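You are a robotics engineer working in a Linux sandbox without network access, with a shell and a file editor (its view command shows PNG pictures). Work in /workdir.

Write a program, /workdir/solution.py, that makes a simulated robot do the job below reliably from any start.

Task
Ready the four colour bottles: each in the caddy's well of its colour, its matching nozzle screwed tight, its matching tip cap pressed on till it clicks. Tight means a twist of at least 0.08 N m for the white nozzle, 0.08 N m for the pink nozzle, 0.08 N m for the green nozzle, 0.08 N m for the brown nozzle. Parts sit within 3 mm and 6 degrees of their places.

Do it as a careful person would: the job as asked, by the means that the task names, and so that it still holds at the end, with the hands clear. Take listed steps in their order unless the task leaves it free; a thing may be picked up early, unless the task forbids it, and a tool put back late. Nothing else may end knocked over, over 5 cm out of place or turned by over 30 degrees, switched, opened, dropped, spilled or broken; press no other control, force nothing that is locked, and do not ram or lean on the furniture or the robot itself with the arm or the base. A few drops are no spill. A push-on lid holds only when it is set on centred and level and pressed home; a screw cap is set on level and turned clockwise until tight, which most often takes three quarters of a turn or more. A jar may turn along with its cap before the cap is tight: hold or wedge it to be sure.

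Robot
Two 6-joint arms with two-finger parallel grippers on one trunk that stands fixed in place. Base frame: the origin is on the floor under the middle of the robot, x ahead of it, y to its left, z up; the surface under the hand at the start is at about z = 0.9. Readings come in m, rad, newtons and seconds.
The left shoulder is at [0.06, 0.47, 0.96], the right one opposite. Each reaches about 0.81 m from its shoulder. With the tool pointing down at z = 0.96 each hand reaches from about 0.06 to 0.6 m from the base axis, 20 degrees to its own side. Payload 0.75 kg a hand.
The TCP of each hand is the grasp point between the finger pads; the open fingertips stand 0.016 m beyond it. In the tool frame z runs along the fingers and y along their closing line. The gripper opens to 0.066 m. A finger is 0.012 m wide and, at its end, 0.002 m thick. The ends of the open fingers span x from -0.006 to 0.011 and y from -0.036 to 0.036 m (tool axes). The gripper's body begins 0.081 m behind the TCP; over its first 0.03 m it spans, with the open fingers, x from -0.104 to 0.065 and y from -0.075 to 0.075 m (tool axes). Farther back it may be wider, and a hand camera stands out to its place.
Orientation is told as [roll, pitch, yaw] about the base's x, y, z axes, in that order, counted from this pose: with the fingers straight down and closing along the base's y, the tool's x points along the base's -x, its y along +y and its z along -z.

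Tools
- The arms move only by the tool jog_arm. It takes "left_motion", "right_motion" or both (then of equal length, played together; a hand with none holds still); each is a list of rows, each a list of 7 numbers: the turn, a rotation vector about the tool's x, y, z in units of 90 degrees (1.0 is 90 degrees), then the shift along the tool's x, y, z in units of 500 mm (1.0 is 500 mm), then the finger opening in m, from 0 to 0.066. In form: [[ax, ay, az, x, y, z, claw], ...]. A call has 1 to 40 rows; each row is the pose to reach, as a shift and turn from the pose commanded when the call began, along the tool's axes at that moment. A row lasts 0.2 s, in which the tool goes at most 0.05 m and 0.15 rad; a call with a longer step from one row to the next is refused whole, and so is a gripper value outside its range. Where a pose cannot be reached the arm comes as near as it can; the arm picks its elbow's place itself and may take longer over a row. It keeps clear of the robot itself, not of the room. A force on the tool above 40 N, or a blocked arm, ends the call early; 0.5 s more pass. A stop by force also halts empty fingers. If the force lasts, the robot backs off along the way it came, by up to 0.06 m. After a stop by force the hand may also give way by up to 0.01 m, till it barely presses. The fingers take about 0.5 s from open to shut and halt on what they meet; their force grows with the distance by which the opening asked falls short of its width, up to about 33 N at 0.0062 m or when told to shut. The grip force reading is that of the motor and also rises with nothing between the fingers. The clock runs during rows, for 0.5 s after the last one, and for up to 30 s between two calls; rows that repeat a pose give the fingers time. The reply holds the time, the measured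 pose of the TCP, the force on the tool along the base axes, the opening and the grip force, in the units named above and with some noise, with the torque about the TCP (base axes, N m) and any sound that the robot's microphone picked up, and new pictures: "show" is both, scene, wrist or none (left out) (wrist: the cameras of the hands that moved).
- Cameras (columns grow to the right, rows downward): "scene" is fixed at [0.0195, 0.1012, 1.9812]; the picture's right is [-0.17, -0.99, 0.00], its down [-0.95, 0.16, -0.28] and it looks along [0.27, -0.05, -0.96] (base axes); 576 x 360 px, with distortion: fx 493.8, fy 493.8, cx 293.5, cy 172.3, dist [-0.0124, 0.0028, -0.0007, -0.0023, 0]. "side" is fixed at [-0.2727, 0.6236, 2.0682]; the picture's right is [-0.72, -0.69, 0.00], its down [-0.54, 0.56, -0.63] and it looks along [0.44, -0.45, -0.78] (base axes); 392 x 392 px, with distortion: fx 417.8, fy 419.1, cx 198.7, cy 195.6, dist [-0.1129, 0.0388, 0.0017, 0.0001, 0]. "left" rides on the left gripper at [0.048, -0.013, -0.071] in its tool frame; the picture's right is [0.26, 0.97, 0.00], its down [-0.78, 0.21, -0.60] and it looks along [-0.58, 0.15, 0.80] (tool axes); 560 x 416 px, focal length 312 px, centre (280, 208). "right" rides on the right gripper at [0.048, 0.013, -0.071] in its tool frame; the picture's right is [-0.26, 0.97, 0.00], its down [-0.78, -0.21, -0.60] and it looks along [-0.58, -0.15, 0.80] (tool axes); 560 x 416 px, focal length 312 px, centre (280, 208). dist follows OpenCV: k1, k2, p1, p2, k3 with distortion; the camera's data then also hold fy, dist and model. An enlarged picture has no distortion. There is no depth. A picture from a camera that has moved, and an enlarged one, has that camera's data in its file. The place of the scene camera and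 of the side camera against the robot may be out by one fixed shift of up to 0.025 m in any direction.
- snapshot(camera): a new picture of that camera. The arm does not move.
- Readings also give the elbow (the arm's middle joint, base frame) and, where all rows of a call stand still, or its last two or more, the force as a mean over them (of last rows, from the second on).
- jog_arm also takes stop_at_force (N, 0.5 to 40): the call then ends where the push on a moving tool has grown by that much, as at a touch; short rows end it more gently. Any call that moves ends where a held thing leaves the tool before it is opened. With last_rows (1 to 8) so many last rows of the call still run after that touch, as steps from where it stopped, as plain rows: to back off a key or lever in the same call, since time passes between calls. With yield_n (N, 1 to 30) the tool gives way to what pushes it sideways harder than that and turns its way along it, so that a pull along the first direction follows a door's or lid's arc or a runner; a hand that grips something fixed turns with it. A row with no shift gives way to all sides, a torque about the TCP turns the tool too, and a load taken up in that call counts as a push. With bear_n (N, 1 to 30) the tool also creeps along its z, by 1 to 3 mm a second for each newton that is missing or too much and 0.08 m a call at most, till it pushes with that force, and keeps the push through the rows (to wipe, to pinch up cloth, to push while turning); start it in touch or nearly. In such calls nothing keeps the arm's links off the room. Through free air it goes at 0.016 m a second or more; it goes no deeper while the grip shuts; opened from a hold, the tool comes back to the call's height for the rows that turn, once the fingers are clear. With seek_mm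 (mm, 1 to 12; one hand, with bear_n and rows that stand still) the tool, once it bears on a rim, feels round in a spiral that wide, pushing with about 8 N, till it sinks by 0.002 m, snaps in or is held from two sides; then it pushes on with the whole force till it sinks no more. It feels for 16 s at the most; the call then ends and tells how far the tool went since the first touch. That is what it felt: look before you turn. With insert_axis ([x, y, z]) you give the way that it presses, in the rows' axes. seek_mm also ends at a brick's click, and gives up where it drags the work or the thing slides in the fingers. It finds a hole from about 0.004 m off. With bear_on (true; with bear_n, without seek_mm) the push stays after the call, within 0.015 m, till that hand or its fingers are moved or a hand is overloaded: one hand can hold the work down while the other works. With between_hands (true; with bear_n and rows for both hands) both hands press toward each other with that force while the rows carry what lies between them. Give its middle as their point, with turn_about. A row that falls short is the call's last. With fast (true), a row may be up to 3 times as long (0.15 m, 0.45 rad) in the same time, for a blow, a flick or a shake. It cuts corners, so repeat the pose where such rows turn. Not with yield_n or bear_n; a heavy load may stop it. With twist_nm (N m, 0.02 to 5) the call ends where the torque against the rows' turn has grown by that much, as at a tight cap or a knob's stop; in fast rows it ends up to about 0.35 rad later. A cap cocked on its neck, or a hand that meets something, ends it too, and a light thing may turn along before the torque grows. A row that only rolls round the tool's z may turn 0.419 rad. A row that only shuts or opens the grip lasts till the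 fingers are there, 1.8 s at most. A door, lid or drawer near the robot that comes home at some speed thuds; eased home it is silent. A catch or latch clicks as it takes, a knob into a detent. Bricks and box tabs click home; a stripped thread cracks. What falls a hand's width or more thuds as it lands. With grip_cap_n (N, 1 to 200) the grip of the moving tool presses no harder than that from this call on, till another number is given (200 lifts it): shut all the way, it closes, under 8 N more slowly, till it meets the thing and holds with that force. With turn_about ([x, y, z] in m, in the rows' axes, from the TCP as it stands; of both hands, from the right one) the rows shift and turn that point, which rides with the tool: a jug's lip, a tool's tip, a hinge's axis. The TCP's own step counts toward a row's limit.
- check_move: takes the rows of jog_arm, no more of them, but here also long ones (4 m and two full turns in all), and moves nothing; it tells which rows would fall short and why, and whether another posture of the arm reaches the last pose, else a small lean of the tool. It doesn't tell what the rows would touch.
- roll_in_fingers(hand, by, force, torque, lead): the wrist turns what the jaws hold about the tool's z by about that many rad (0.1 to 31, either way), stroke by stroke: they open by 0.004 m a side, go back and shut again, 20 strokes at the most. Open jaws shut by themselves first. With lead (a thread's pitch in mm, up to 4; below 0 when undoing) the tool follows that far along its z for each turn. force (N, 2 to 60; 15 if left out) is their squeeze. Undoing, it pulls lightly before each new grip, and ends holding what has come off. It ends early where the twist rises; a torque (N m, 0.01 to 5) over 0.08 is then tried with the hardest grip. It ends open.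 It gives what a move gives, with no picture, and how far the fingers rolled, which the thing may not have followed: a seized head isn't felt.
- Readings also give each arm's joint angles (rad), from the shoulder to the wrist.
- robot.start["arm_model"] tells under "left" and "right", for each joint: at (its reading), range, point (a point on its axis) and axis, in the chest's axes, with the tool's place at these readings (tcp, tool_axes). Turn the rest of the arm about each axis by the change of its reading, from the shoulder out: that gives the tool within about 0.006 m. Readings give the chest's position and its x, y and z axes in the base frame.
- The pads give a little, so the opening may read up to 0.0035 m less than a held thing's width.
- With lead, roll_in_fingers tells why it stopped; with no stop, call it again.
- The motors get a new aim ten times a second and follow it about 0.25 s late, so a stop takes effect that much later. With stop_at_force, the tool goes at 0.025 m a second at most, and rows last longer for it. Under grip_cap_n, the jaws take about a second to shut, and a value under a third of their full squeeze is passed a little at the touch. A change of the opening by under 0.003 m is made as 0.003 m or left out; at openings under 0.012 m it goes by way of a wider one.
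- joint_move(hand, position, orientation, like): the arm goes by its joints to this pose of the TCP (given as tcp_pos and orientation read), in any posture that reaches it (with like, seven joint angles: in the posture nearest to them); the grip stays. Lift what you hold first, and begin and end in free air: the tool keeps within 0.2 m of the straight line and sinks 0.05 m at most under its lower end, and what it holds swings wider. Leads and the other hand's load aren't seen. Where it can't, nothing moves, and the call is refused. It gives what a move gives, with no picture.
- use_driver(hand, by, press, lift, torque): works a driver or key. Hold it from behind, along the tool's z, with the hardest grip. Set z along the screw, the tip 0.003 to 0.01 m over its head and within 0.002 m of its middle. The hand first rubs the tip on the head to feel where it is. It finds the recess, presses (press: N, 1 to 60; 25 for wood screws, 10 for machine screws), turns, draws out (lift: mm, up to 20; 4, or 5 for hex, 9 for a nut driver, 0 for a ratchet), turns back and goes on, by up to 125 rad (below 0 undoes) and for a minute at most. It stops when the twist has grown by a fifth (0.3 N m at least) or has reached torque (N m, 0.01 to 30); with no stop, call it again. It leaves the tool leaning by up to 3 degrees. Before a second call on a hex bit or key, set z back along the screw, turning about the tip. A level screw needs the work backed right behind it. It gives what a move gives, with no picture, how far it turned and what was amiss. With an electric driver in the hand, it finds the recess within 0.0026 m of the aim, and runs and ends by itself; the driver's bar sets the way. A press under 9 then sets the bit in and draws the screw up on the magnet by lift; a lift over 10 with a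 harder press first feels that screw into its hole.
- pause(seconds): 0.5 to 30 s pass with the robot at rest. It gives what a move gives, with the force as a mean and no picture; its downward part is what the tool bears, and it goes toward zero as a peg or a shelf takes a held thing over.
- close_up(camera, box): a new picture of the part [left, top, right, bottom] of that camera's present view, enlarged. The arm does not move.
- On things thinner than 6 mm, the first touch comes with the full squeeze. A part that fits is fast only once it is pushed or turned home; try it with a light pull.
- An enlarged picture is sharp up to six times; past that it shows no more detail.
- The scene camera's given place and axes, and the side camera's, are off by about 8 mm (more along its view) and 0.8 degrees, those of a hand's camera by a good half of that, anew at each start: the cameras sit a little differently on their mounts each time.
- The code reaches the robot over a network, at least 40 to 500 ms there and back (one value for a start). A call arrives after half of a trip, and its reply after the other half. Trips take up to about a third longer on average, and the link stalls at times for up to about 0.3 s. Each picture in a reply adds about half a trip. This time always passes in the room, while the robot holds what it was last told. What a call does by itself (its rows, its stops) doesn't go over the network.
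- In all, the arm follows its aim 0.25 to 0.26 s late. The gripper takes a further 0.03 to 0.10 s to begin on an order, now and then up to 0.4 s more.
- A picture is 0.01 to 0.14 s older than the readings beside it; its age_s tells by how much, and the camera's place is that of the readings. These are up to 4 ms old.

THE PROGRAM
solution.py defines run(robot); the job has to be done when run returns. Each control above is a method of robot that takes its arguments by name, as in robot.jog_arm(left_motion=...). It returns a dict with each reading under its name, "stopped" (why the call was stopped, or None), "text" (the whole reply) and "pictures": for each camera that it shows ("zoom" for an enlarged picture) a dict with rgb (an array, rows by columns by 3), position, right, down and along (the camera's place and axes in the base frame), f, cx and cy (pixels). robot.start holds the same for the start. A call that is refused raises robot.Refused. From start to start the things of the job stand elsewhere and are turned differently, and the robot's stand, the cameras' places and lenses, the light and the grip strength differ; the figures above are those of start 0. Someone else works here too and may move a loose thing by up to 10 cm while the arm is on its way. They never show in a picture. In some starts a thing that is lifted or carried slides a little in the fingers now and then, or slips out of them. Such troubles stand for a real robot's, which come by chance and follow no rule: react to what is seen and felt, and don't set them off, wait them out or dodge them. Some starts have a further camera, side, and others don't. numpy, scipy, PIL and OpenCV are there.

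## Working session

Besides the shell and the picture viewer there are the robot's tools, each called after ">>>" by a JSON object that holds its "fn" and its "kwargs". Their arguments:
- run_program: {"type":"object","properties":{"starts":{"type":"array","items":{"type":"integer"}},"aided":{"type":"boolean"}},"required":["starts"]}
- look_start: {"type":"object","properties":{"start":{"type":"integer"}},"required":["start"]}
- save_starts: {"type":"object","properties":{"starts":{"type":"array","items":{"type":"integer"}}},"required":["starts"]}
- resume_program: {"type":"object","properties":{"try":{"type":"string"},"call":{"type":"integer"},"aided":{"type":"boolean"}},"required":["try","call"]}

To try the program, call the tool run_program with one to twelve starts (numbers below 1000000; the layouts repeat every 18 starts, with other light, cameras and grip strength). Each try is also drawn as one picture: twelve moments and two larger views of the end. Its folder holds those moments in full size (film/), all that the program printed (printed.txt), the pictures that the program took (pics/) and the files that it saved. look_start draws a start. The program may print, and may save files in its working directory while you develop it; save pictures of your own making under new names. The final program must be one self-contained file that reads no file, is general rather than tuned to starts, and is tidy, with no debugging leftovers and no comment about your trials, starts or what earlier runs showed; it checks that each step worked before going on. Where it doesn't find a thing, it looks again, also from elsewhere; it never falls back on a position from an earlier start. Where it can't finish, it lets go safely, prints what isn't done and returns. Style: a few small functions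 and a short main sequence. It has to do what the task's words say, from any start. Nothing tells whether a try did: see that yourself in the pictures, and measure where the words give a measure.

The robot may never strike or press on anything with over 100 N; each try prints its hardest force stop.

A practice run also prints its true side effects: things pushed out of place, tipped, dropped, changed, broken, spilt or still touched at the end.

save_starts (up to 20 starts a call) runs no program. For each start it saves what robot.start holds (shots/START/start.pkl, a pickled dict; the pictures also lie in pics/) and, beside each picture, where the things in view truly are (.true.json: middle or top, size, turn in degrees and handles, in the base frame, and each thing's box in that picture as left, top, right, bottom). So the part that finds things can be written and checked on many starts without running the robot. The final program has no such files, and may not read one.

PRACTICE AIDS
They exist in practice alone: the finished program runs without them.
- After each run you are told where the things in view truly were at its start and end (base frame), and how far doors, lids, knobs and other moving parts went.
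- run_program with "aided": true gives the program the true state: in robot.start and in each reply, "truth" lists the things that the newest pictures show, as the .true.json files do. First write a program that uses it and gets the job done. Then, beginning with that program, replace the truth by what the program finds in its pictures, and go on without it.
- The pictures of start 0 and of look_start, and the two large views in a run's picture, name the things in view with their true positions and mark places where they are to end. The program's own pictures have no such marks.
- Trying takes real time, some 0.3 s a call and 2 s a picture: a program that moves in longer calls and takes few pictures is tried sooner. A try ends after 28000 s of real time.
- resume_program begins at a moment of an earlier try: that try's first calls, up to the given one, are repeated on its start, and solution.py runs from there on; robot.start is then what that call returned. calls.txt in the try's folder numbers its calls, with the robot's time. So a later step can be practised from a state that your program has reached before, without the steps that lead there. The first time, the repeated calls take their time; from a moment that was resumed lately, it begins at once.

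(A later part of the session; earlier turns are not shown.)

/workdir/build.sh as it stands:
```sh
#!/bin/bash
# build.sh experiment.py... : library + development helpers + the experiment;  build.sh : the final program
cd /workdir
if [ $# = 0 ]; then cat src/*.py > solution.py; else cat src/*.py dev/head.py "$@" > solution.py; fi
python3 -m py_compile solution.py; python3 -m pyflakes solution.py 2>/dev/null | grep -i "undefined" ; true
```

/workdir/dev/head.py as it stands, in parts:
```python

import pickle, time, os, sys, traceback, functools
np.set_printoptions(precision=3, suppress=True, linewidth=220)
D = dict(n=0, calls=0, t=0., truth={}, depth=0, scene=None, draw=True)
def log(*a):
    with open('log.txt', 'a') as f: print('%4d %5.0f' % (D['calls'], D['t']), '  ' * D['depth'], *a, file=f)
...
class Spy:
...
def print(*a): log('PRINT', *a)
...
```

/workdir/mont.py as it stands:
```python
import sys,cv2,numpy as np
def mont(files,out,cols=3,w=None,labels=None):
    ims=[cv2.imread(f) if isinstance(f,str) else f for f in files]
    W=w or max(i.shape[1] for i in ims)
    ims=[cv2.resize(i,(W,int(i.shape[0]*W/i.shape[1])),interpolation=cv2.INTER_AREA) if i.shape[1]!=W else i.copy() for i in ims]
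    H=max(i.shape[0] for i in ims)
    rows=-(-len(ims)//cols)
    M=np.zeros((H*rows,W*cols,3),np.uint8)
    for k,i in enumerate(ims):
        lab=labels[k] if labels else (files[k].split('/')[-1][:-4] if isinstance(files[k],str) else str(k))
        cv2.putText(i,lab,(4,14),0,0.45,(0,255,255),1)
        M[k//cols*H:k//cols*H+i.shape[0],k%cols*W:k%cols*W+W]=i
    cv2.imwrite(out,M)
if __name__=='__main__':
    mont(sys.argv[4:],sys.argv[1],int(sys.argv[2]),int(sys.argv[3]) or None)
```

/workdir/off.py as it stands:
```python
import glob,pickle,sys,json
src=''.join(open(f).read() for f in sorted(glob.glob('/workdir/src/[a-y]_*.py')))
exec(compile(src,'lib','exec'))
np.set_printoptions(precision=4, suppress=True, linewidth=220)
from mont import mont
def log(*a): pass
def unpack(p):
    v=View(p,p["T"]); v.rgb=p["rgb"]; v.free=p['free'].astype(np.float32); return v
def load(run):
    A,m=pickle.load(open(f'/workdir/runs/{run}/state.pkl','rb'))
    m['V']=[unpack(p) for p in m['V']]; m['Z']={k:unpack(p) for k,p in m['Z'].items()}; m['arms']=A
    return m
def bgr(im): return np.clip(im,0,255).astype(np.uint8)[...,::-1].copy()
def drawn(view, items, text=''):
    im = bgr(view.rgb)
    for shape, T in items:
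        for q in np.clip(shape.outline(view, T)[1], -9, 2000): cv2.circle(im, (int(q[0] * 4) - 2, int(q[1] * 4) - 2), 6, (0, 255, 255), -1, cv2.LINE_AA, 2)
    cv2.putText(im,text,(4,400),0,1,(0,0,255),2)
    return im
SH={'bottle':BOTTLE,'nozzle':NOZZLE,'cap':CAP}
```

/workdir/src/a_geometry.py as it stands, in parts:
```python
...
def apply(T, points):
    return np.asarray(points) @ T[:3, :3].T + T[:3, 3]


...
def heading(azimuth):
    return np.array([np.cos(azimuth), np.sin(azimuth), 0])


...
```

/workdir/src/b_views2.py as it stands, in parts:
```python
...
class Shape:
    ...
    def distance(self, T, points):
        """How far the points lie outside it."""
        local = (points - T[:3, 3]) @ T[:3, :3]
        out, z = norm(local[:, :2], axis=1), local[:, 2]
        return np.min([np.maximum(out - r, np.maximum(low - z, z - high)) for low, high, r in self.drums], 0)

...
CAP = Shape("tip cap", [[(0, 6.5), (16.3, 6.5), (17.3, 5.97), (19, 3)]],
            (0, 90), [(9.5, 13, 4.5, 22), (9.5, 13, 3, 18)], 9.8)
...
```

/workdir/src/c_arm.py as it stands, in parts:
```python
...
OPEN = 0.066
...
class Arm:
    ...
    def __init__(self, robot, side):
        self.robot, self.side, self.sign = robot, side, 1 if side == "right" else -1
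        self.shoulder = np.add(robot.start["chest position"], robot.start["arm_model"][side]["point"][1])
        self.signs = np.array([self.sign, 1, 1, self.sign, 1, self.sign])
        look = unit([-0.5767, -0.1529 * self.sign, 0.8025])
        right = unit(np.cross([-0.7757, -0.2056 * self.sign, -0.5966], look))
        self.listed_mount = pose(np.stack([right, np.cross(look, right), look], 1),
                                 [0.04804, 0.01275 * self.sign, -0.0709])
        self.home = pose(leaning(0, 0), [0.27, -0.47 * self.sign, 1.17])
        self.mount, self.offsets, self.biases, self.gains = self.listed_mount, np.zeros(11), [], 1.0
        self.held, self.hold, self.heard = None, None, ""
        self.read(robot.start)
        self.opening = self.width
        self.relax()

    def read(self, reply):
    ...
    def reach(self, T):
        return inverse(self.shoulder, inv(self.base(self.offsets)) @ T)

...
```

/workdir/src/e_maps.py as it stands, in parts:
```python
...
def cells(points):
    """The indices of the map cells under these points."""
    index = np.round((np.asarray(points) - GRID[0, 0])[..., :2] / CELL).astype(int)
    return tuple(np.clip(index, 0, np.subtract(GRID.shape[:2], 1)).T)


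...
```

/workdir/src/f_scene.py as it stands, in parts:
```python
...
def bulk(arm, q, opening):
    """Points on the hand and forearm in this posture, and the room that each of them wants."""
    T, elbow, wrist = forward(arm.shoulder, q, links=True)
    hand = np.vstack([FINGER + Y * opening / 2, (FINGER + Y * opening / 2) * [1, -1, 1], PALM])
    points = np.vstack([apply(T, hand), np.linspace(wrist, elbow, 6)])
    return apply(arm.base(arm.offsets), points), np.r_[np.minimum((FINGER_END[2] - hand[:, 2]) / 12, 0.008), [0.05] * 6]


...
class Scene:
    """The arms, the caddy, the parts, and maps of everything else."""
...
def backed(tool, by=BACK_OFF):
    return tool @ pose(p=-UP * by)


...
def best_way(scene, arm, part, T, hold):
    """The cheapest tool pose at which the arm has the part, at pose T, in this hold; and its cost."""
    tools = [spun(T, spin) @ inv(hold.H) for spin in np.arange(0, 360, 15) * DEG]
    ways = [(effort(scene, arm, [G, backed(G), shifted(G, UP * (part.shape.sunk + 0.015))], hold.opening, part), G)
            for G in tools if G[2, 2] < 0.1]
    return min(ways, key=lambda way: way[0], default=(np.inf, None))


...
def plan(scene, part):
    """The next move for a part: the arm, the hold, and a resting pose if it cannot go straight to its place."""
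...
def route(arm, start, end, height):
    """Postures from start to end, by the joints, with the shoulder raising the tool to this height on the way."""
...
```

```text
truly, at the end (base frame, m): colour caddy middle [0.396, 0.075, 0.921], turned -88.0 degrees; white squeeze bottle middle [0.4, 0.29, 0.967], turned -100.0 degrees; pink squeeze bottle middle [0.31, 0.29, 0.967], turned -92.0 degrees; green squeeze bottle middle [0.31, 0.38, 0.967], turned -84.0 degrees; brown squeeze bottle middle [0.4, 0.38, 0.967], turned -76.0 degrees; white nozzle middle [0.395, -0.26, 0.93], turned -90.0 degrees; pink nozzle middle [0.509, -0.383, 0.915], turned 179.0 degrees; green nozzle middle [0.513, -0.229, 0.915], turned -82.0 degrees; brown nozzle middle [0.387, -0.21, 0.93], turned -90.0 degrees; white tip cap middle [0.315, -0.21, 0.917], turned -90.0 degrees; pink tip cap middle [0.277, 0.021, 0.906], turned 106.0 degrees; green tip cap middle [0.28, -0.426, 0.906], turned 12.0 degrees; brown tip cap middle [0.315, -0.26, 0.917], turned -90.0 degrees; nozzle board middle [0.355, -0.235, 0.907], turned -90.0 degrees; colour bottle leaflet middle [0.576, 0.053, 1.033], turned -91.0 degrees; bottle board middle [0.355, 0.335, 0.904], turned -90.0 degrees
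^^^^^^^^^^^^^^^^^^^^^
  File "solution.py", line 636, in follow
    self.send(aims, **options)
    ~~~~~~~~~^^^^^^^^^^^^^^^^^
  File "solution.py", line 624, in send
    self.read(self.robot.jog_arm(**{self.side + "_motion": np.array(rows).tolist()}, **options))
              ~~~~~~~~~~~~~~~~~~^^^^^^^^^^^^^^^^^^^^^^^^^^^^^^^^^^^^^^^^^^^^^^^^^^^^^^^^^^^^^^^
  File "solution.py", line 1519, in call
    r = getattr(s.robot, name)(**k); D['calls'] += 1; s.note(r)
    return self._answer()
           ~~~~~~~~~~~~^^
Refused: 0.0661 is not a number from 0 to 0.066

During handling of the above exception, another exception occurred:

Traceback (most recent call last):
  File "solution.py", line 1591, in run
    try: _run(Spy(robot))
         ~~~~^^^^^^^^^^^^
  File "solution.py", line 1490, in run
    if attempt(scene, calibrate, tries=2) and attempt(scene, take_stock, tries=2):
       ~~~~~~~^^^^^^^^^^^^^^^^^^^^^^^^^^^
  File "solution.py", line 1586, in attempt
    ok = _attempt(scene, step, *things, **k)
  File "solution.py", line 1479, in attempt
    print(trouble)
    ~~~~~^^^^^^^^^
  File "solution.py", line 1582, in print
    def print(*a): log('PRINT', *a)
                   ~~~^^^^^^^^^^^^^
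  File "solution.py", line 1503, in log
    with open('log.txt', 'a') as f: print('%4d %5.0f' % (D['calls'], D['t']), '  ' * D['depth'], *a, file=f)
                                    ~~~~~^^^^^^^^^^^^^^^^^^^^^^^^^^^^^^^^^^^^^^^^^^^^^^^^^^^^^^^^^^^^^^^^^^^
TypeError: print() got an unexpected keyword argument 'file'

During handling of the above exception, another exception occurred:

Traceback (most recent call last):
  File "solution.py", line 1592, in run
    except Exception: log(traceback.format_exc()); sys.stdout.write('CRASH at %d\n' % D['calls'])
                      ~~~^^^^^^^^^^^^^^^^^^^^^^^^
  File "solution.py", line 1503, in log
    with open('log.txt', 'a') as f: print('%4d %5.0f' % (D['calls'], D['t']), '  ' * D['depth'], *a, file=f)
                                    ~~~~~^^^^^^^^^^^^^^^^^^^^^^^^^^^^^^^^^^^^^^^^^^^^^^^^^^^^^^^^^^^^^^^^^^^
TypeError: print() got an unexpected keyword argument 'file'

start 13: the program crashed; ended at 16 s after 6 calls; force stops 0; side effects: none; picture: runs/034_start13/film.png
truly, at the start (base frame, m): colour caddy middle [0.392, 0.061, 0.921], turned -114.0 degrees; white squeeze bottle middle [0.43, 0.286, 0.967], turned -140.0 degrees; pink squeeze bottle middle [0.355, 0.288, 0.967], turned -94.0 degrees; green squeeze bottle middle [0.359, 0.378, 0.967], turned -86.0 degrees; brown squeeze bottle middle [0.449, 0.374, 0.967], turned -78.0 degrees; white nozzle middle [0.411, -0.256, 0.923], turned 180.0 degrees; pink nozzle middle [0.558, -0.39, 0.915], turned 48.0 degrees; green nozzle middle [0.537, -0.263, 0.915], turned 120.0 degrees; brown nozzle middle [0.437, -0.21, 0.93], turned -90.0 degrees; white tip cap middle [0.374, -0.19, 0.914], turned -173.0 degrees; pink tip cap middle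 [0.479, -0.226, 0.914], turned -37.0 degrees; green tip cap middle [0.333, -0.279, 0.914], turned 5.0 degrees; brown tip cap middle [0.371, -0.239, 0.914], turned -25.0 degrees; nozzle board middle [0.405, -0.235, 0.907], turned -90.0 degrees; bottle board middle [0.402, 0.331, 0.904], turned -92.0 degrees; colour bottle leaflet middle [0.631, 0.029, 1.033], turned -90.0 degrees
truly, at the end (base frame, m): colour caddy middle [0.392, 0.061, 0.921], turned -114.0 degrees; white squeeze bottle middle [0.43, 0.286, 0.967], turned -140.0 degrees; pink squeeze bottle middle [0.355, 0.288, 0.967], turned -94.0 degrees; green squeeze bottle middle [0.359, 0.378, 0.967], turned -86.0 degrees; brown squeeze bottle middle [0.449, 0.374, 0.967], turned -78.0 degrees; white nozzle middle [0.411, -0.256, 0.923], turned 180.0 degrees; pink nozzle middle [0.558, -0.39, 0.915], turned 48.0 degrees; green nozzle middle [0.537, -0.263, 0.915], turned 120.0 degrees; brown nozzle middle [0.437, -0.21, 0.93], turned -90.0 degrees; white tip cap middle [0.374, -0.19, 0.914], turned -173.0 degrees; pink tip cap middle [0.479, -0.226, 0.914], turned -37.0 degrees; green tip cap middle [0.333, -0.279, 0.914], turned 5.0 degrees; brown tip cap middle [0.371, -0.239, 0.914], turned -25.0 degrees; bottle board middle [0.402, 0.331, 0.904], turned -92.0 degrees; nozzle cap middle [0.604, -0.482, 1.061], turned -70.0 degrees; nozzle board middle [0.405, -0.235, 0.907], turned -90.0 degrees
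Traceback (most recent call last):
  File "solution.py", line 1591, in run
    try: _run(Spy(robot))
         ~~~~^^^^^^^^^^^^
  File "solution.py", line 1490, in run
    if attempt(scene, calibrate, tries=2) and attempt(scene, take_stock, tries=2):
       ~~~~~~~^^^^^^^^^^^^^^^^^^^^^^^^^^^
  File "solution.py", line 1586, in attempt
    ok = _attempt(scene, step, *things, **k)
  File "solution.py", line 1476, in attempt
    step(scene, *things)
    ~~~~^^^^^^^^^^^^^^^^
  File "solution.py", line 1539, in g
    try: r = f(*a, **k)
             ~^^^^^^^^^
  File "solution.py", line 1090, in calibrate
    measure_mount(scene, arm)
    ~~~~~~~~~~~~~^^^^^^^^^^^^
  File "solution.py", line 1025, in measure_mount
    fits.append(fit_mount(arm.listed_mount, shots[::-1]))
                ~~~~~~~~~^^^^^^^^^^^^^^^^^^^^^^^^^^^^^^^
  File "solution.py", line 1541, in g
    if after: after(r, c, *a, **k)
              ~~~~~^^^^^^^^^^^^^^^
  File "solution.py", line 1559, in <lambda>
    wrap('fit_mount', after=lambda r, c, *a: log('mount %.2f' % r[1]))
                                             ~~~^^^^^^^^^^^^^^^^^^^^^
  File "solution.py", line 1503, in log
    with open('log.txt', 'a') as f: print('%4d %5.0f' % (D['calls'], D['t']), '  ' * D['depth'], *a, file=f)
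                                    ~~~~~^^^^^^^^^^^^^^^^^^^^^^^^^^^^^^^^^^^^^^^^^^^^^^^^^^^^^^^^^^^^^^^^^^^
TypeError: print() got an unexpected keyword argument 'file'

During handling of the above exception, another exception occurred:

Traceback (most recent call last):
  File "solution.py", line 1592, in run
    except Exception: log(traceback.format_exc()); sys.stdout.write('CRASH at %d\n' % D['calls'])
                      ~~~^^^^^^^^^^^^^^^^^^^^^^^^
  File "solution.py", line 1503, in log
    with open('log.txt', 'a') as f: print('%4d %5.0f' % (D['calls'], D['t']), '  ' * D['depth'], *a, file=f)
                                    ~~~~~^^^^^^^^^^^^^^^^^^^^^^^^^^^^^^^^^^^^^^^^^^^^^^^^^^^^^^^^^^^^^^^^^^^
TypeError: print() got an unexpected keyword argument 'file'
```

```bash
cd /workdir && python3 - <<'E'
p='dev/head.py'; s=open(p).read()
s=s.replace("import pickle, time,","import builtins, pickle, time,")
s=s.replace("as f: print('%4d","as f: builtins.print('%4d")
open(p,'w').write(s)
p='src/c_arm.py'; s=open(p).read()
s=s.replace('''        self.held, self.hold, self.heard = None, None, ""
        self.read(robot.start)
        self.opening = self.width
''','''        self.opening, self.held, self.hold, self.heard = OPEN, None, None, ""
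        self.read(robot.start)
''')
open(p,'w').write(s)
E
cat > dev/m1.py <<'E'
_run = run
def run(robot):
    try:
        try: _run(Spy(robot))
        except Exception: log(traceback.format_exc()); sys.stdout.write('CRASH at %d\n' % D['calls'])
        sc = D['scene']
        cv2.imwrite('clutter.png', np.dstack([sc.boards * 255, (sc.clutter[0] == 0) * (sc.clutter[1] - .8) * 600, sc.boards * 0]).astype(np.uint8)[::-1, ::-1])
        sys.stdout.write('undone: %s\n' % [str(p) for p in sc.parts.values() if not p.done])
    except Exception as e: sys.stdout.write('DEV %r\n' % e)
E
./build.sh dev/m1.py
```

```text
(no output)
```

>>> {"fn": "run_program", "kwargs": {"starts": [8], "aided": true}}

```text
start 8: the program ran to its end; ended at 1428 s after 813 calls; force stops 13, the hardest at 56 N; side effects: none; picture: runs/035_start8/film.png
truly, at the start (base frame, m): colour caddy middle [0.434, -0.048, 0.921], turned -101.0 degrees; white squeeze bottle middle [0.448, 0.207, 0.967], turned 46.0 degrees; pink squeeze bottle middle [0.36, 0.19, 0.967], turned -92.0 degrees; green squeeze bottle middle [0.36, 0.28, 0.967], turned -84.0 degrees; brown squeeze bottle middle [0.45, 0.28, 0.967], turned -76.0 degrees; white nozzle middle [0.445, -0.36, 0.93], turned -90.0 degrees; pink nozzle middle [0.292, -0.353, 0.911], turned -180.0 degrees; green nozzle middle [0.509, -0.444, 0.915], turned -114.0 degrees; brown nozzle middle [0.437, -0.31, 0.93], turned -90.0 degrees; white tip cap middle [0.399, -0.368, 0.914], turned -153.0 degrees; pink tip cap middle [0.297, -0.428, 0.906], turned -138.0 degrees; green tip cap middle [0.514, -0.55, 0.906], turned 72.0 degrees; brown tip cap middle [0.359, -0.378, 0.914], turned -136.0 degrees; nozzle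 board middle [0.405, -0.335, 0.907], turned -90.0 degrees; digital scale tare button middle [0.594, 0.43, 0.919], slid to -0.0 (shut 0.0, open 0.002); bottle board middle [0.405, 0.235, 0.904], turned -90.0 degrees
truly, at the end (base frame, m): colour caddy middle [0.434, -0.048, 0.921], turned -101.0 degrees; white squeeze bottle middle [0.46, 0.051, 0.971], turned 20.0 degrees; pink squeeze bottle middle [0.446, -0.016, 0.971], turned -63.0 degrees; green squeeze bottle middle [0.479, -0.248, 0.93], turned -37.0 degrees; brown squeeze bottle middle [0.422, -0.15, 0.971], turned -85.0 degrees; white nozzle middle [0.46, 0.051, 1.041], turned 131.0 degrees; pink nozzle middle [0.446, -0.016, 1.041], turned -26.0 degrees; green nozzle middle [0.521, -0.192, 0.93], turned -37.0 degrees; brown nozzle middle [0.422, -0.15, 1.041], turned 74.0 degrees; white tip cap middle [0.384, -0.418, 0.915], turned -30.0 degrees; pink tip cap middle [0.297, -0.428, 0.906], turned -138.0 degrees; green tip cap middle [0.533, -0.175, 0.93], turned -37.0 degrees; brown tip cap middle [0.422, -0.15, 1.062], turned 174.0 degrees; nozzle board middle [0.405, -0.335, 0.907], turned -90.0 degrees; nozzle cap middle [0.614, -0.583, 1.061], turned -69.0 degrees; bottle board middle [0.405, 0.235, 0.904], turned -90.0 degrees
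truly, parts that move: digital scale tare button slides from 0 (shut) to 2 (open) mm: -0 at the start, -0 to -0 on the way, -0 at the end
undone: ['white tip cap', 'pink tip cap', 'green tip cap']
```

```bash
cd /workdir && cat > lg.sh <<'E'
#!/bin/bash
# lg.sh run : only the unusual lines of a log
grep -v "torque grew\|heard: snap" runs/$1/log.txt | awk '/PRINT|!!|##|Trace|Error|False/ && !/stroke/ {print; next} /share 0\.[0-6]/ && !/inspect/ {print}' | cut -c1-${2:-170}
E
chmod +x lg.sh; ./lg.sh 035_start8 200
```

```text
 175   367  !! jog_arm stopped in row 4 (left hand): the held thing left the tool; the commanded pose is now the measured one stopped in row 4 (left hand): the held thing left the tool; the commanded 
 175   367  PRINT the left arm was stopped in row 4 (left hand): the held thing left the tool; the commanded pose is now the measured one
 561   990  PRINT the white nozzle does not go into its place
 677  1199  ## MOVED white tip cap [0.399, -0.369, 0.914] -> [0.393, -0.395, 0.915] tilt 90
 678  1199    ## MOVED white tip cap [0.393, -0.395, 0.915] -> [0.384, -0.418, 0.915] tilt 90
 694  1224  observe brown nozzle share 0.30 moved [ 0.4 -0.2 -0.1] 0.0deg est-truth [ 0.5 -5.2  0.1] z1.0410 tilt 0/1
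 713  1263    ## MOVED titanium dioxide bottle [0.607, -0.583, 0.975] -> [0.613, -0.585, 0.975] tilt 0
 713  1263    ## MOVED nozzle cap [0.607, -0.583, 1.061] -> [0.613, -0.585, 1.061] tilt 0
 714  1264    !! jog_arm stopped in row 1 (right hand): the force on the tool passed its limit at 42 N (the readings are from after the stop); the commanded pose is now the measured one stops so far: 
 714  1264  PRINT the right arm was stopped in row 1 (right hand): the force on the tool passed its limit at 42 N (the readings are from after the stop); the commanded pose is now the measured one
 718  1288  ## MOVED nozzle cap [0.614, -0.585, 1.061] -> [0.612, -0.575, 1.063] tilt 3
 719  1291  ## MOVED nozzle cap [0.612, -0.575, 1.063] -> [0.614, -0.583, 1.061] tilt 0
 755  1335  PRINT the green tip cap does not sit right
 767  1353  ## MOVED green bottle [0.434, -0.082, 0.972] -> [0.433, -0.082, 0.999] tilt 1
 767  1353  ## MOVED green nozzle [0.435, -0.082, 1.041] -> [0.434, -0.082, 1.068] tilt 1
 768  1353  hold green tip cap share 0.61 moved [ -4.1 -11.6   6.6] 4.9deg est-truth [ -2.8 -16.6   0.2] z1.0900 tilt 1/12
 769  1356  ## MOVED green bottle [0.433, -0.082, 0.999] -> [0.438, -0.079, 0.991] tilt 5
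 769  1356  ## MOVED green nozzle [0.434, -0.082, 1.068] -> [0.443, -0.075, 1.06] tilt 5
 770  1356  hold green tip cap share 0.69 moved [  2.3   2.7 -14. ] 13.5deg est-truth [ -5.2 -11.9 -14.7] z1.0810 tilt 3/12
 771  1356  observe green nozzle share 0.56 moved [0.8 0.9 1.5] 0.1deg est-truth [ -7.7 -13.3 -18.5] z1.0600 tilt 5/0
 772  1358    ## MOVED green bottle [0.438, -0.079, 0.991] -> [0.428, -0.091, 1.002] tilt 14
 772  1358    ## MOVED green nozzle [0.443, -0.075, 1.06] -> [0.44, -0.079, 1.069] tilt 14
 779  1366  ## MOVED green bottle [0.428, -0.09, 1.001] -> [0.43, -0.087, 1.022] tilt 14
 779  1366  ## MOVED green nozzle [0.44, -0.077, 1.068] -> [0.441, -0.075, 1.09] tilt 14
 780  1367  ## MOVED green bottle [0.43, -0.087, 1.022] -> [0.425, -0.092, 1.014] tilt 16
 780  1367  ## MOVED green nozzle [0.441, -0.075, 1.09] -> [0.439, -0.078, 1.08] tilt 16
 781  1367  hold green tip cap share 0.59 moved [  4.8   5.1 -10.9] 13.9deg est-truth [ -2.8  -8.7 -24. ] z1.1010 tilt 17/13
 782  1367  observe green nozzle share 0.48 moved [ 1.8  0.9 -1.1] 0.4deg est-truth [ -3.7 -10.3 -38.5] z1.0800 tilt 16/0
 782  1367  PRINT the right arm cannot reach [ 0.442 -0.081  1.107]
 784  1375  ## MOVED green bottle [0.425, -0.092, 1.014] -> [0.42, -0.265, 1.075] tilt 20
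 784  1375  ## MOVED green nozzle [0.438, -0.078, 1.08] -> [0.399, -0.277, 1.141] tilt 20
 785  1379  ## MOVED green bottle [0.42, -0.265, 1.075] -> [0.418, -0.303, 0.968] tilt 2
 785  1379  ## MOVED green nozzle [0.399, -0.277, 1.141] -> [0.42, -0.301, 1.037] tilt 2
 785  1379  !! jog_arm stopped in row 16 (right hand): the force on the tool passed its limit at 50 N (the readings are from after the stop); the commanded pose is now the measured one stops so far: 2
 785  1379  PRINT the right arm was stopped in row 16 (right hand): the force on the tool passed its limit at 50 N (the readings are from after the stop); the commanded pose is now the measured one
 787  1383  ## MOVED green bottle [0.418, -0.303, 0.968] -> [0.429, -0.294, 0.97] tilt 15
 787  1383  ## MOVED green nozzle [0.42, -0.301, 1.037] -> [0.442, -0.283, 1.038] tilt 15
 787  1383  !! jog_arm stopped in row 5 (right hand): the force on the tool passed its limit at 49 N (the readings are from after the stop); the commanded pose is now the measured one stops so far: 3,
 787  1383  PRINT the right arm was stopped in row 5 (right hand): the force on the tool passed its limit at 49 N (the readings are from after the stop); the commanded pose is now the measured one
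 787  1383  == saved ready_cap green tip cap False
 789  1386  ## MOVED green nozzle [0.442, -0.284, 1.038] -> [0.434, -0.283, 1.038] tilt 12
 789  1386  !! jog_arm stopped in row 4 (right hand): the force on the tool passed its limit at 56 N (the readings are from after the stop); the commanded pose is now the measured one stops so far: 4,
 789  1386  PRINT the right arm was stopped in row 4 (right hand): the force on the tool passed its limit at 56 N (the readings are from after the stop); the commanded pose is now the measured one
 791  1390  ## MOVED green bottle [0.425, -0.294, 0.97] -> [0.434, -0.29, 0.97] tilt 21
 791  1390  ## MOVED green nozzle [0.434, -0.283, 1.038] -> [0.454, -0.274, 1.035] tilt 21
 791  1390  !! jog_arm stopped in row 5 (right hand): the force on the tool passed its limit at 49 N (the readings are from after the stop); the commanded pose is now the measured one stops so far: 5,
 791  1390  PRINT the right arm was stopped in row 5 (right hand): the force on the tool passed its limit at 49 N (the readings are from after the stop); the commanded pose is now the measured one
 793  1394  ## MOVED green nozzle [0.454, -0.274, 1.035] -> [0.445, -0.269, 1.036] tilt 20
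 793  1394  !! jog_arm stopped in row 4 (right hand): the force on the tool passed its limit at 51 N (the readings are from after the stop); the commanded pose is now the measured one stops so far: 6,
 793  1394  PRINT the right arm was stopped in row 4 (right hand): the force on the tool passed its limit at 51 N (the readings are from after the stop); the commanded pose is now the measured one
 795  1397  !! jog_arm stopped in row 4 (right hand): the force on the tool passed its limit at 49 N (the readings are from after the stop); the commanded pose is now the measured one stops so far: 7,
 795  1397  PRINT the right arm was stopped in row 4 (right hand): the force on the tool passed its limit at 49 N (the readings are from after the stop); the commanded pose is now the measured one
 797  1401  !! jog_arm stopped in row 4 (right hand): the force on the tool passed its limit at 55 N (the readings are from after the stop); the commanded pose is now the measured one stops so far: 8,
 797  1401  PRINT the right arm was stopped in row 4 (right hand): the force on the tool passed its limit at 55 N (the readings are from after the stop); the commanded pose is now the measured one
 797  1401  == saved ready_cap pink tip cap False
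 799  1404  !! jog_arm stopped in row 4 (right hand): the force on the tool passed its limit at 55 N (the readings are from after the stop); the commanded pose is now the measured one stops so far: 9,
 799  1404  PRINT the right arm was stopped in row 4 (right hand): the force on the tool passed its limit at 55 N (the readings are from after the stop); the commanded pose is now the measured one
 801  1408  !! jog_arm stopped in row 4 (right hand): the force on the tool passed its limit at 52 N (the readings are from after the stop); the commanded pose is now the measured one stops so far: 10
 801  1408  PRINT the right arm was stopped in row 4 (right hand): the force on the tool passed its limit at 52 N (the readings are from after the stop); the commanded pose is now the measured one
 803  1411  ## MOVED green bottle [0.431, -0.292, 0.971] -> [0.427, -0.286, 0.97] tilt 21
 803  1411  ## MOVED green nozzle [0.448, -0.279, 1.036] -> [0.442, -0.266, 1.035] tilt 21
 803  1411  !! jog_arm stopped in row 4 (right hand): the force on the tool passed its limit at 50 N (the readings are from after the stop); the commanded pose is now the measured one stops so far: 11
 803  1411  PRINT the right arm was stopped in row 4 (right hand): the force on the tool passed its limit at 50 N (the readings are from after the stop); the commanded pose is now the measured one
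 805  1415  !! jog_arm stopped in row 4 (right hand): the force on the tool passed its limit at 53 N (the readings are from after the stop); the commanded pose is now the measured one stops so far: 12
 805  1415  PRINT the right arm was stopped in row 4 (right hand): the force on the tool passed its limit at 53 N (the readings are from after the stop); the commanded pose is now the measured one
 807  1418  ## MOVED green bottle [0.425, -0.283, 0.97] -> [0.469, -0.247, 0.937] tilt 83
 807  1418  ## MOVED green nozzle [0.439, -0.261, 1.035] -> [0.509, -0.191, 0.945] tilt 83
 807  1418  !! jog_arm stopped in row 4 (right hand): the force on the tool passed its limit at 51 N (the readings are from after the stop); the commanded pose is now the measured one stops so far: 13
 807  1418  PRINT the right arm was stopped in row 4 (right hand): the force on the tool passed its limit at 51 N (the readings are from after the stop); the commanded pose is now the measured one
 807  1418  == saved ready_cap white tip cap False
 808  1419  ## MOVED green bottle [0.469, -0.247, 0.937] -> [0.479, -0.248, 0.93] tilt 90
 808  1419  ## MOVED green nozzle [0.509, -0.191, 0.945] -> [0.52, -0.192, 0.93] tilt 90
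 808  1419  !! jog_arm None heard: thud | stops so far: 13, the hardest at 56 N
 813  1428  PRINT Not done: white tip cap, pink tip cap, green tip cap
```

View /workdir/runs/035_start8/film.png

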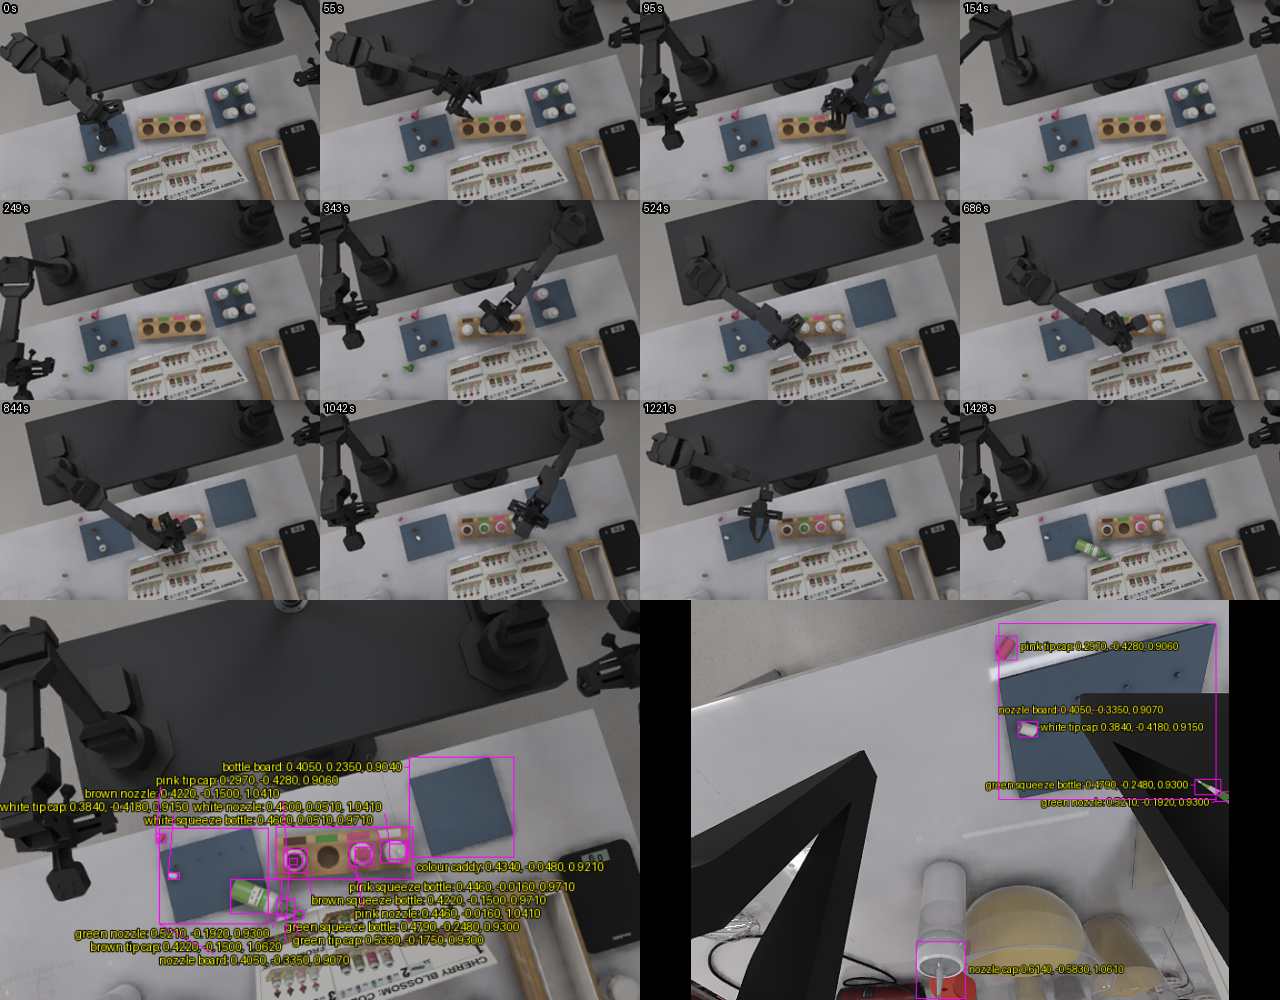

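```bash
cd /workdir && awk '($1>=168 && $1<=200) || ($1>=505 && $1<=600) || ($1>=668 && $1<=768)' runs/035_start8/log.txt | grep -v "push \|stroke\|!!\|PRINT\|MOVED" | sed 's/M \[[^]]*\]//' | cut -c1-150
```

```text
 171   361  closed in [-0.9 -0.1 -1.9] left p [ 362.9  190.4 1028.9] F [-1.2 -1.1 -1.5]  w 33.6
 174   364  hold pink bottle share 0.94 moved [-0.4  1.1 -1.4] 0.1deg est-truth [ 4.6 -5.1  1.2] z0.9910 tilt 1/0
 181   376  inspect bottle pink share 0.95 moved [0.2 2.1 1.1] 0.5deg est-truth [ 4.3 -5.1  1.6] z0.9670 tilt 0/1
 181   376  plan pink bottle left lean 45 roll 0 None
 183   383  observe pink bottle share 0.83 moved [ 0.3 -0.  -0.1] 0.2deg est-truth [ 4.6 -5.1  1.5] z0.9670 tilt 0/0
 189   389  closed in [-0.4 -0.2  0.5] left p [ 362.7  191.6 1031.4] F [-1.6  1.2  0.1]  w 34.0
 192   392  hold pink bottle share 0.92 moved [-0.1  0.8 -1.2] 0.1deg est-truth [ 4.7 -4.5  0.9] z0.9920 tilt 1/0
 195   401  hold pink bottle share 0.94 moved [-0.  -0.1 -0.1] 0.4deg est-truth [ 1.4 -6.4 -0.4] z1.0170 tilt 1/1
 200   408  lowered 0.4 left p [ 446.7  -19.9 1035.7] F [0.7 1.  1.7]  w 21.6
 511   932  closed in [0.3 0.8 0.2] right p [ 439.2 -363.3  927.8] F [-2.5 -0.9  0.7]  w 40.8
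 514   934  hold white nozzle share 1.00 moved [ 0.7 -0.1 -0.1] 0.4deg est-truth [-1.1 -6.1  0.8] z0.9590 tilt 0/1
 518   946  hold white nozzle share 0.97 moved [-0.1  0.2 -0.8] 0.0deg est-truth [ 2.1 -5.7 -0.2] z1.0790 tilt 1/1
 519   946  observe white bottle share 0.80 moved [-1.8 -0.7  0.6] 0.2deg est-truth [ 0.3 -5.9  1.4] z0.9710 tilt 0/1
 530   959  lowered 6.8 right p [ 454.2   42.6 1049.6] F [ 1.4  4.2 14. ]  w 28.8
 533   962  hold white nozzle share 0.99 moved [-0.3  0.   0.3] 0.1deg est-truth [ 1.5 -6.3 -0.6] z1.0770 tilt 1/1
 534   962  observe white bottle share 0.79 moved [-1.2 -0.3  0.5] 0.2deg est-truth [ 0.1 -6.2  1.9] z0.9710 tilt 0/1
 545   974  lowered 6.2 right p [ 454.7   41.5 1049.2] F [-1.   1.1 12.8]  w 28.8
 548   976  hold white nozzle share 0.94 moved [0.1 0.1 0. ] 0.1deg est-truth [ 1.2 -5.6  0.1] z1.0800 tilt 1/1
 549   976  observe white bottle share 0.77 moved [ 0.2 -0.   0.2] 0.1deg est-truth [ 0.2 -6.2  2.1] z0.9710 tilt 0/1
 560   989  lowered 6.1 right p [ 454.9   42.8 1049.3] F [-0.3 -0.8 13. ]  w 28.8
 567  1001  lowered -0.2 right p [354.   -1.9 918.8] F [0.9 0.5 2.3]  w 28.8
 575  1021  inspect nozzle white share 0.83 moved [ 0.4 -0.1 -1.3] 0.3deg est-truth [ 2.8 -5.1 -0.9] z0.9220 tilt 0/0
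 575  1021  plan white nozzle left lean 30 roll 0 None
 577  1029  observe white nozzle share 0.95 moved [-0.5  0.6  1.2] 0.4deg est-truth [ 2.4 -4.5  0.2] z0.9220 tilt 0/0
 582  1034  closed in [ 0.  -0.3 -0.4] left p [358.1   2.4 918.8] F [-2.4  2.9 -0.8]  w 41.8
 585  1037  hold white nozzle share 0.92 moved [-0.5  0.2  0.2] 0.8deg est-truth [ 1.3 -4.6 -0.8] z0.9470 tilt 0/1
 587  1042  hold white nozzle share 0.98 moved [-0.1  0.1 -0.1] 0.6deg est-truth [ 1.3 -5.8 -0.1] z1.0710 tilt 1/0
 588  1042  observe white bottle share 0.96 moved [ 2.8  0.5 -1.3] 0.3deg est-truth [ 3.  -5.7  0.8] z0.9710 tilt 0/1
 593  1048  lowered 0.3 left p [ 460.8   47.4 1042.6] F [ 3.  -3.5  2.5]  w 28.8
 597  1051  observe white nozzle share 0.88 moved [-2.4  1.4  1.3] 1.4deg est-truth [-0.  -4.1  1.7] z1.0450 tilt 0/1
 599  1056  observe white nozzle share 0.92 moved [ 0.9 -1.6 -0.8] 0.6deg est-truth [ 0.9 -5.7  0.9] z1.0450 tilt 0/1
 674  1185  observe white nozzle share 0.92 moved [-1.  -0.4  0.4] 1.0deg est-truth [ 1.4 -5.9  0.3] z1.0410 tilt 0/1
 674  1185  == saved ready_nozzle white nozzle True
 674  1185  plan brown tip cap right lean 90 roll 0 None
 678  1199  observe brown tip cap share 0.99 moved [-0.5 -1.3  2.2] 0.2deg est-truth [-0.8 -6.1 -1.2] z0.9150 tilt 90/90
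 686  1208  closed in [ 0.5 -0.1  0.7] right p [ 361.9 -383.2  927.9] F [ 0.2 -0.2  0.6]  w 17.6
 689  1210  hold brown tip cap share 0.99 moved [ 0.1 -0.1 -0.2] 0.2deg est-truth [-0.5 -5.7 -0.2] z0.9420 tilt 90/90
 693  1224  hold brown tip cap share 0.99 moved [0.3 0.2 0. ] 0.5deg est-truth [ 0.9 -5.4  0.4] z1.0940 tilt 1/1
 694  1224  observe brown nozzle share 0.30 moved [ 0.4 -0.2 -0.1] 0.0deg est-truth [ 0.5 -5.2  0.1] z1.0410 tilt 0/1
 700  1231  lowered 0.4 right p [ 409.4 -150.8 1066.7] F [-0.3  0.5  2.2]  w 12.0
 704  1236  pressed True right p [ 410.1 -150.9 1065.4] F [0.1 0.3 3.2]  w 12.0
 708  1240  observe brown tip cap share 0.84 moved [ 1.  -0.2  0. ] 5.2deg est-truth [ 1.3 -5.4  0.3] z1.0620 tilt 0/5
 708  1240  == saved ready_cap brown tip cap True
 708  1240  plan green tip cap right lean 90 roll 0 None
 712  1261  observe green tip cap share 1.00 moved [-1.3  0.3  3. ] 0.4deg est-truth [-1.5 -7.5  0.8] z0.9060 tilt 90/89
 717  1268  plan green tip cap right lean 45 roll 1 None
 720  1291  observe green tip cap share 1.00 moved [-0.3  0.9  0.5] 0.7deg est-truth [-1.8 -6.6  1.3] z0.9060 tilt 90/90
 729  1300  closed in [-0.2 -1.   1.7] right p [ 510.  -563.5  919.4] F [-4.3 -0.5  3.4]  w 21.6
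 732  1303  hold green tip cap share 1.00 moved [-0.1  1.  -1.7] 0.6deg est-truth [-1.6 -6.8  1.2] z0.9310 tilt 90/91
 736  1315  hold green tip cap share 1.00 moved [-0.2  0.3  0.4] 0.5deg est-truth [ 1.5 -5.7 -0.3] z1.0880 tilt 1/0
 737  1315  observe green nozzle share 1.00 moved [ 0.3 -0.1  0.6] 0.1deg est-truth [ 1.3 -6.3  0.5] z1.0410 tilt 0/0
 747  1326  lowered -0.8 right p [ 422.9  -91.3 1069.6] F [ 0.3 -0.1  4.8]  w 11.8
 751  1331  pressed True right p [ 422.4  -91.8 1068.7] F [1.3 0.4 2. ]  w 11.8
 755  1335  observe green tip cap share 0.81 moved [ 0.4 -0.  -0.3] 7.4deg est-truth [ 1.6 -5.3  0.3] z1.0620 tilt 0/7
 755  1335  plan green tip cap right lean 30 roll 0 None
 758  1342  observe green tip cap share 0.81 moved [-0.5  0.4 -1.8] 2.8deg est-truth [ 1.1 -4.8 -1.5] z1.0620 tilt 0/7
 765  1350  closed in [ 0.3  0.5 -4.6] right p [ 435.1  -89.5 1067.9] F [-0.8 -0.5 -2.1]  w 21.8
 768  1353  hold green tip cap share 0.61 moved [ -4.1 -11.6   6.6] 4.9deg est-truth [ -2.8 -16.6   0.2] z1.0900 tilt 1/12
```

```bash
cd /workdir && cat > dev/an18.py <<'E'
import sys,warnings; sys.path.insert(0,'/workdir'); warnings.simplefilter('ignore')
from off import *
class Rb: Refused=KeyError; start=pickle.load(open('shots/8/start.pkl','rb'))
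def scene_at(run,n):
    sc=Scene(Rb); sc.caddy,sc.boards,sc.clutter,_,P,A,_=pickle.load(open(f'runs/{run}/s{n:04d}.pkl','rb'))
    for p in sc.parts.values(): p.__dict__.update(P[str(p)])
    for a,d in zip(sc.arms,A): a.__dict__.update(d)
    return sc
def picture(sc,pts=()):
    im=np.dstack([sc.boards*255,(sc.clutter[0]==0)*(sc.clutter[1]-.8)*500,sc.boards*0]).astype(np.uint8)
    for P,c in pts:
        for i,j in np.array(cells(P)).T.reshape(-1,2): cv2.circle(im,(int(j),int(i)),1,c,-1)
    return im[::-1,::-1].copy()
if __name__=='__main__':
    sc=scene_at('035_start8',708); p=sc.parts[CAP,'green']; arm,h,rest=plan(sc,p); c,G=best_way(sc,arm,p,p.T,h); print(c,G)
    P,w=bulk(arm,arm.reach(G),h.opening)
    ring=np.array([heading(a)*.03 for a in np.arange(0,6.3,.1)])+[.604,-.582,0]
    a=picture(sc,[(P[P[:,2]<1.1],(0,0,255)),(ring,(255,255,255))])
    sc=scene_at('035_start8',674); p=sc.parts[CAP,'brown']; arm,h,rest=plan(sc,p); c,G=best_way(sc,arm,p,p.T,h); print(c,G)
    P,w=bulk(arm,arm.reach(backed(G)),h.opening)
    b=picture(sc,[(P[P[:,2]<1.],(0,0,255)),(apply(sc.parts[CAP,'white'].T,CAP.points),(255,255,255))])
    cv2.imwrite('v/a.png',np.vstack([a,b]))
E
python3 dev/an18.py; ls runs/035_start8/pics | sed -n '1,3p'; ls runs/035_start8/d07[12]*
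```

```text
11.16305769466071 [[ 0.3276  0.9448 -0.0069  0.513 ]
 [ 0.9447 -0.3277 -0.0153 -0.5603]
 [-0.0167 -0.0015 -0.9999  0.9157]
 [ 0.      0.      0.      1.    ]]
1.3444644393550425 [[-0.7559 -0.6547 -0.0032  0.362 ]
 [-0.6547  0.7559  0.0003 -0.3819]
 [ 0.0023  0.0024 -1.      0.925 ]
 [ 0.      0.      0.      1.    ]]
000_left.json
000_left.png
000_right.json
runs/035_start8/d0712_observe_green_tip_cap.jpg
runs/035_start8/d0720_observe_green_tip_cap.jpg
```

View /workdir/v/a.png

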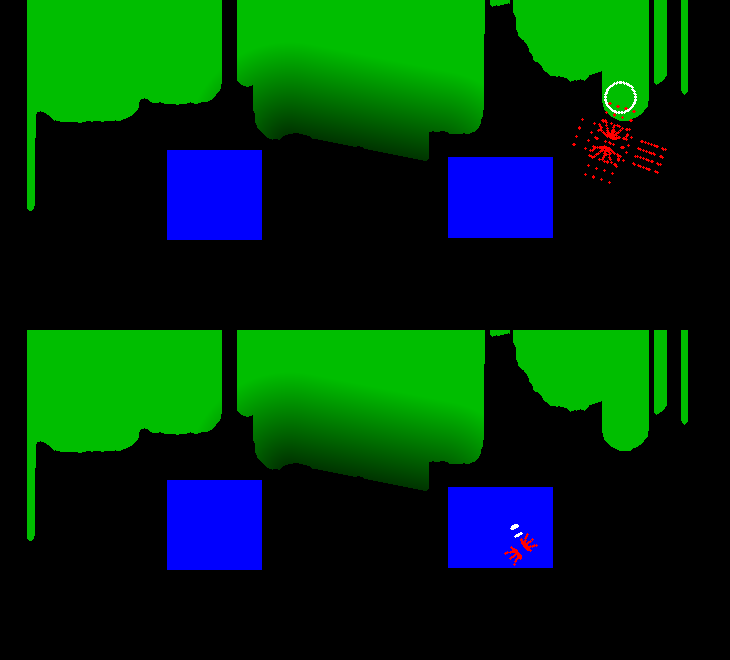

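```bash
cd /workdir && cat > dev/an19.py <<'E'
import sys; sys.path.insert(0,'/workdir/dev')
from an18 import *
sc=scene_at('035_start8',674); p=sc.parts[CAP,'brown']; arm,h,rest=plan(sc,p); c,G=best_way(sc,arm,p,p.T,h)
start=arm.reach(arm.home); end=arm.reach(backed(G)); w=sc.parts[CAP,'white']
print(start,end)
for height in (0,.98,1.04):
    path=route(arm,start,end,height)
    print(height,[ (round(CAP.distance(w.T,bulk(arm,q,.04)[0]).min()*1e3), round(bulk(arm,q,.04)[0][:,2].min(),3)) for q in path][-14:])
E
python3 dev/an19.py; sed -n '676,682p' runs/035_start8/calls.txt | cut -c1-200; python3 mont.py v/a.jpg 4 360 runs/035_start8/d0519* runs/035_start8/d0534* runs/035_start8/d0694* runs/035_start8/d0755*
```

```text
[ 0.0053 -0.4181  1.6101  0.0039  1.9523  0.0068] [ 0.2879 -0.0913  1.9838  0.0057  1.2537 -0.4277]
0 [(218, np.float64(1.14)), (204, np.float64(1.126)), (189, np.float64(1.112)), (175, np.float64(1.097)), (159, np.float64(1.082)), (144, np.float64(1.066)), (128, np.float64(1.05)), (112, np.float64(1.035)), (96, np.float64(1.018)), (80, np.float64(1.002)), (65, np.float64(0.986)), (50, np.float64(0.97)), (32, np.float64(0.954)), (32, np.float64(0.954))]
0.98 [(203, np.float64(1.125)), (188, np.float64(1.11)), (172, np.float64(1.094)), (156, np.float64(1.079)), (140, np.float64(1.063)), (124, np.float64(1.046)), (107, np.float64(1.03)), (91, np.float64(1.013)), (75, np.float64(0.997)), (60, np.float64(0.98)), (43, np.float64(0.963)), (43, np.float64(0.963)), (32, np.float64(0.954)), (32, np.float64(0.954))]
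1.04 [(184, np.float64(1.106)), (171, np.float64(1.094)), (159, np.float64(1.081)), (147, np.float64(1.069)), (135, np.float64(1.057)), (123, np.float64(1.044)), (112, np.float64(1.032)), (101, np.float64(1.02)), (101, np.float64(1.02)), (85, np.float64(1.004)), (67, np.float64(0.987)), (50, np.float64(0.97)), (32, np.float64(0.954)), (32, np.float64(0.954))]
676 1195.8 s jog_arm
677 1199.3 s jog_arm
678 1199.5 s close_up
679 1200.8 s jog_arm
680 1201.7 s jog_arm
681 1202.6 s jog_arm
682 1203.5 s jog_arm
```

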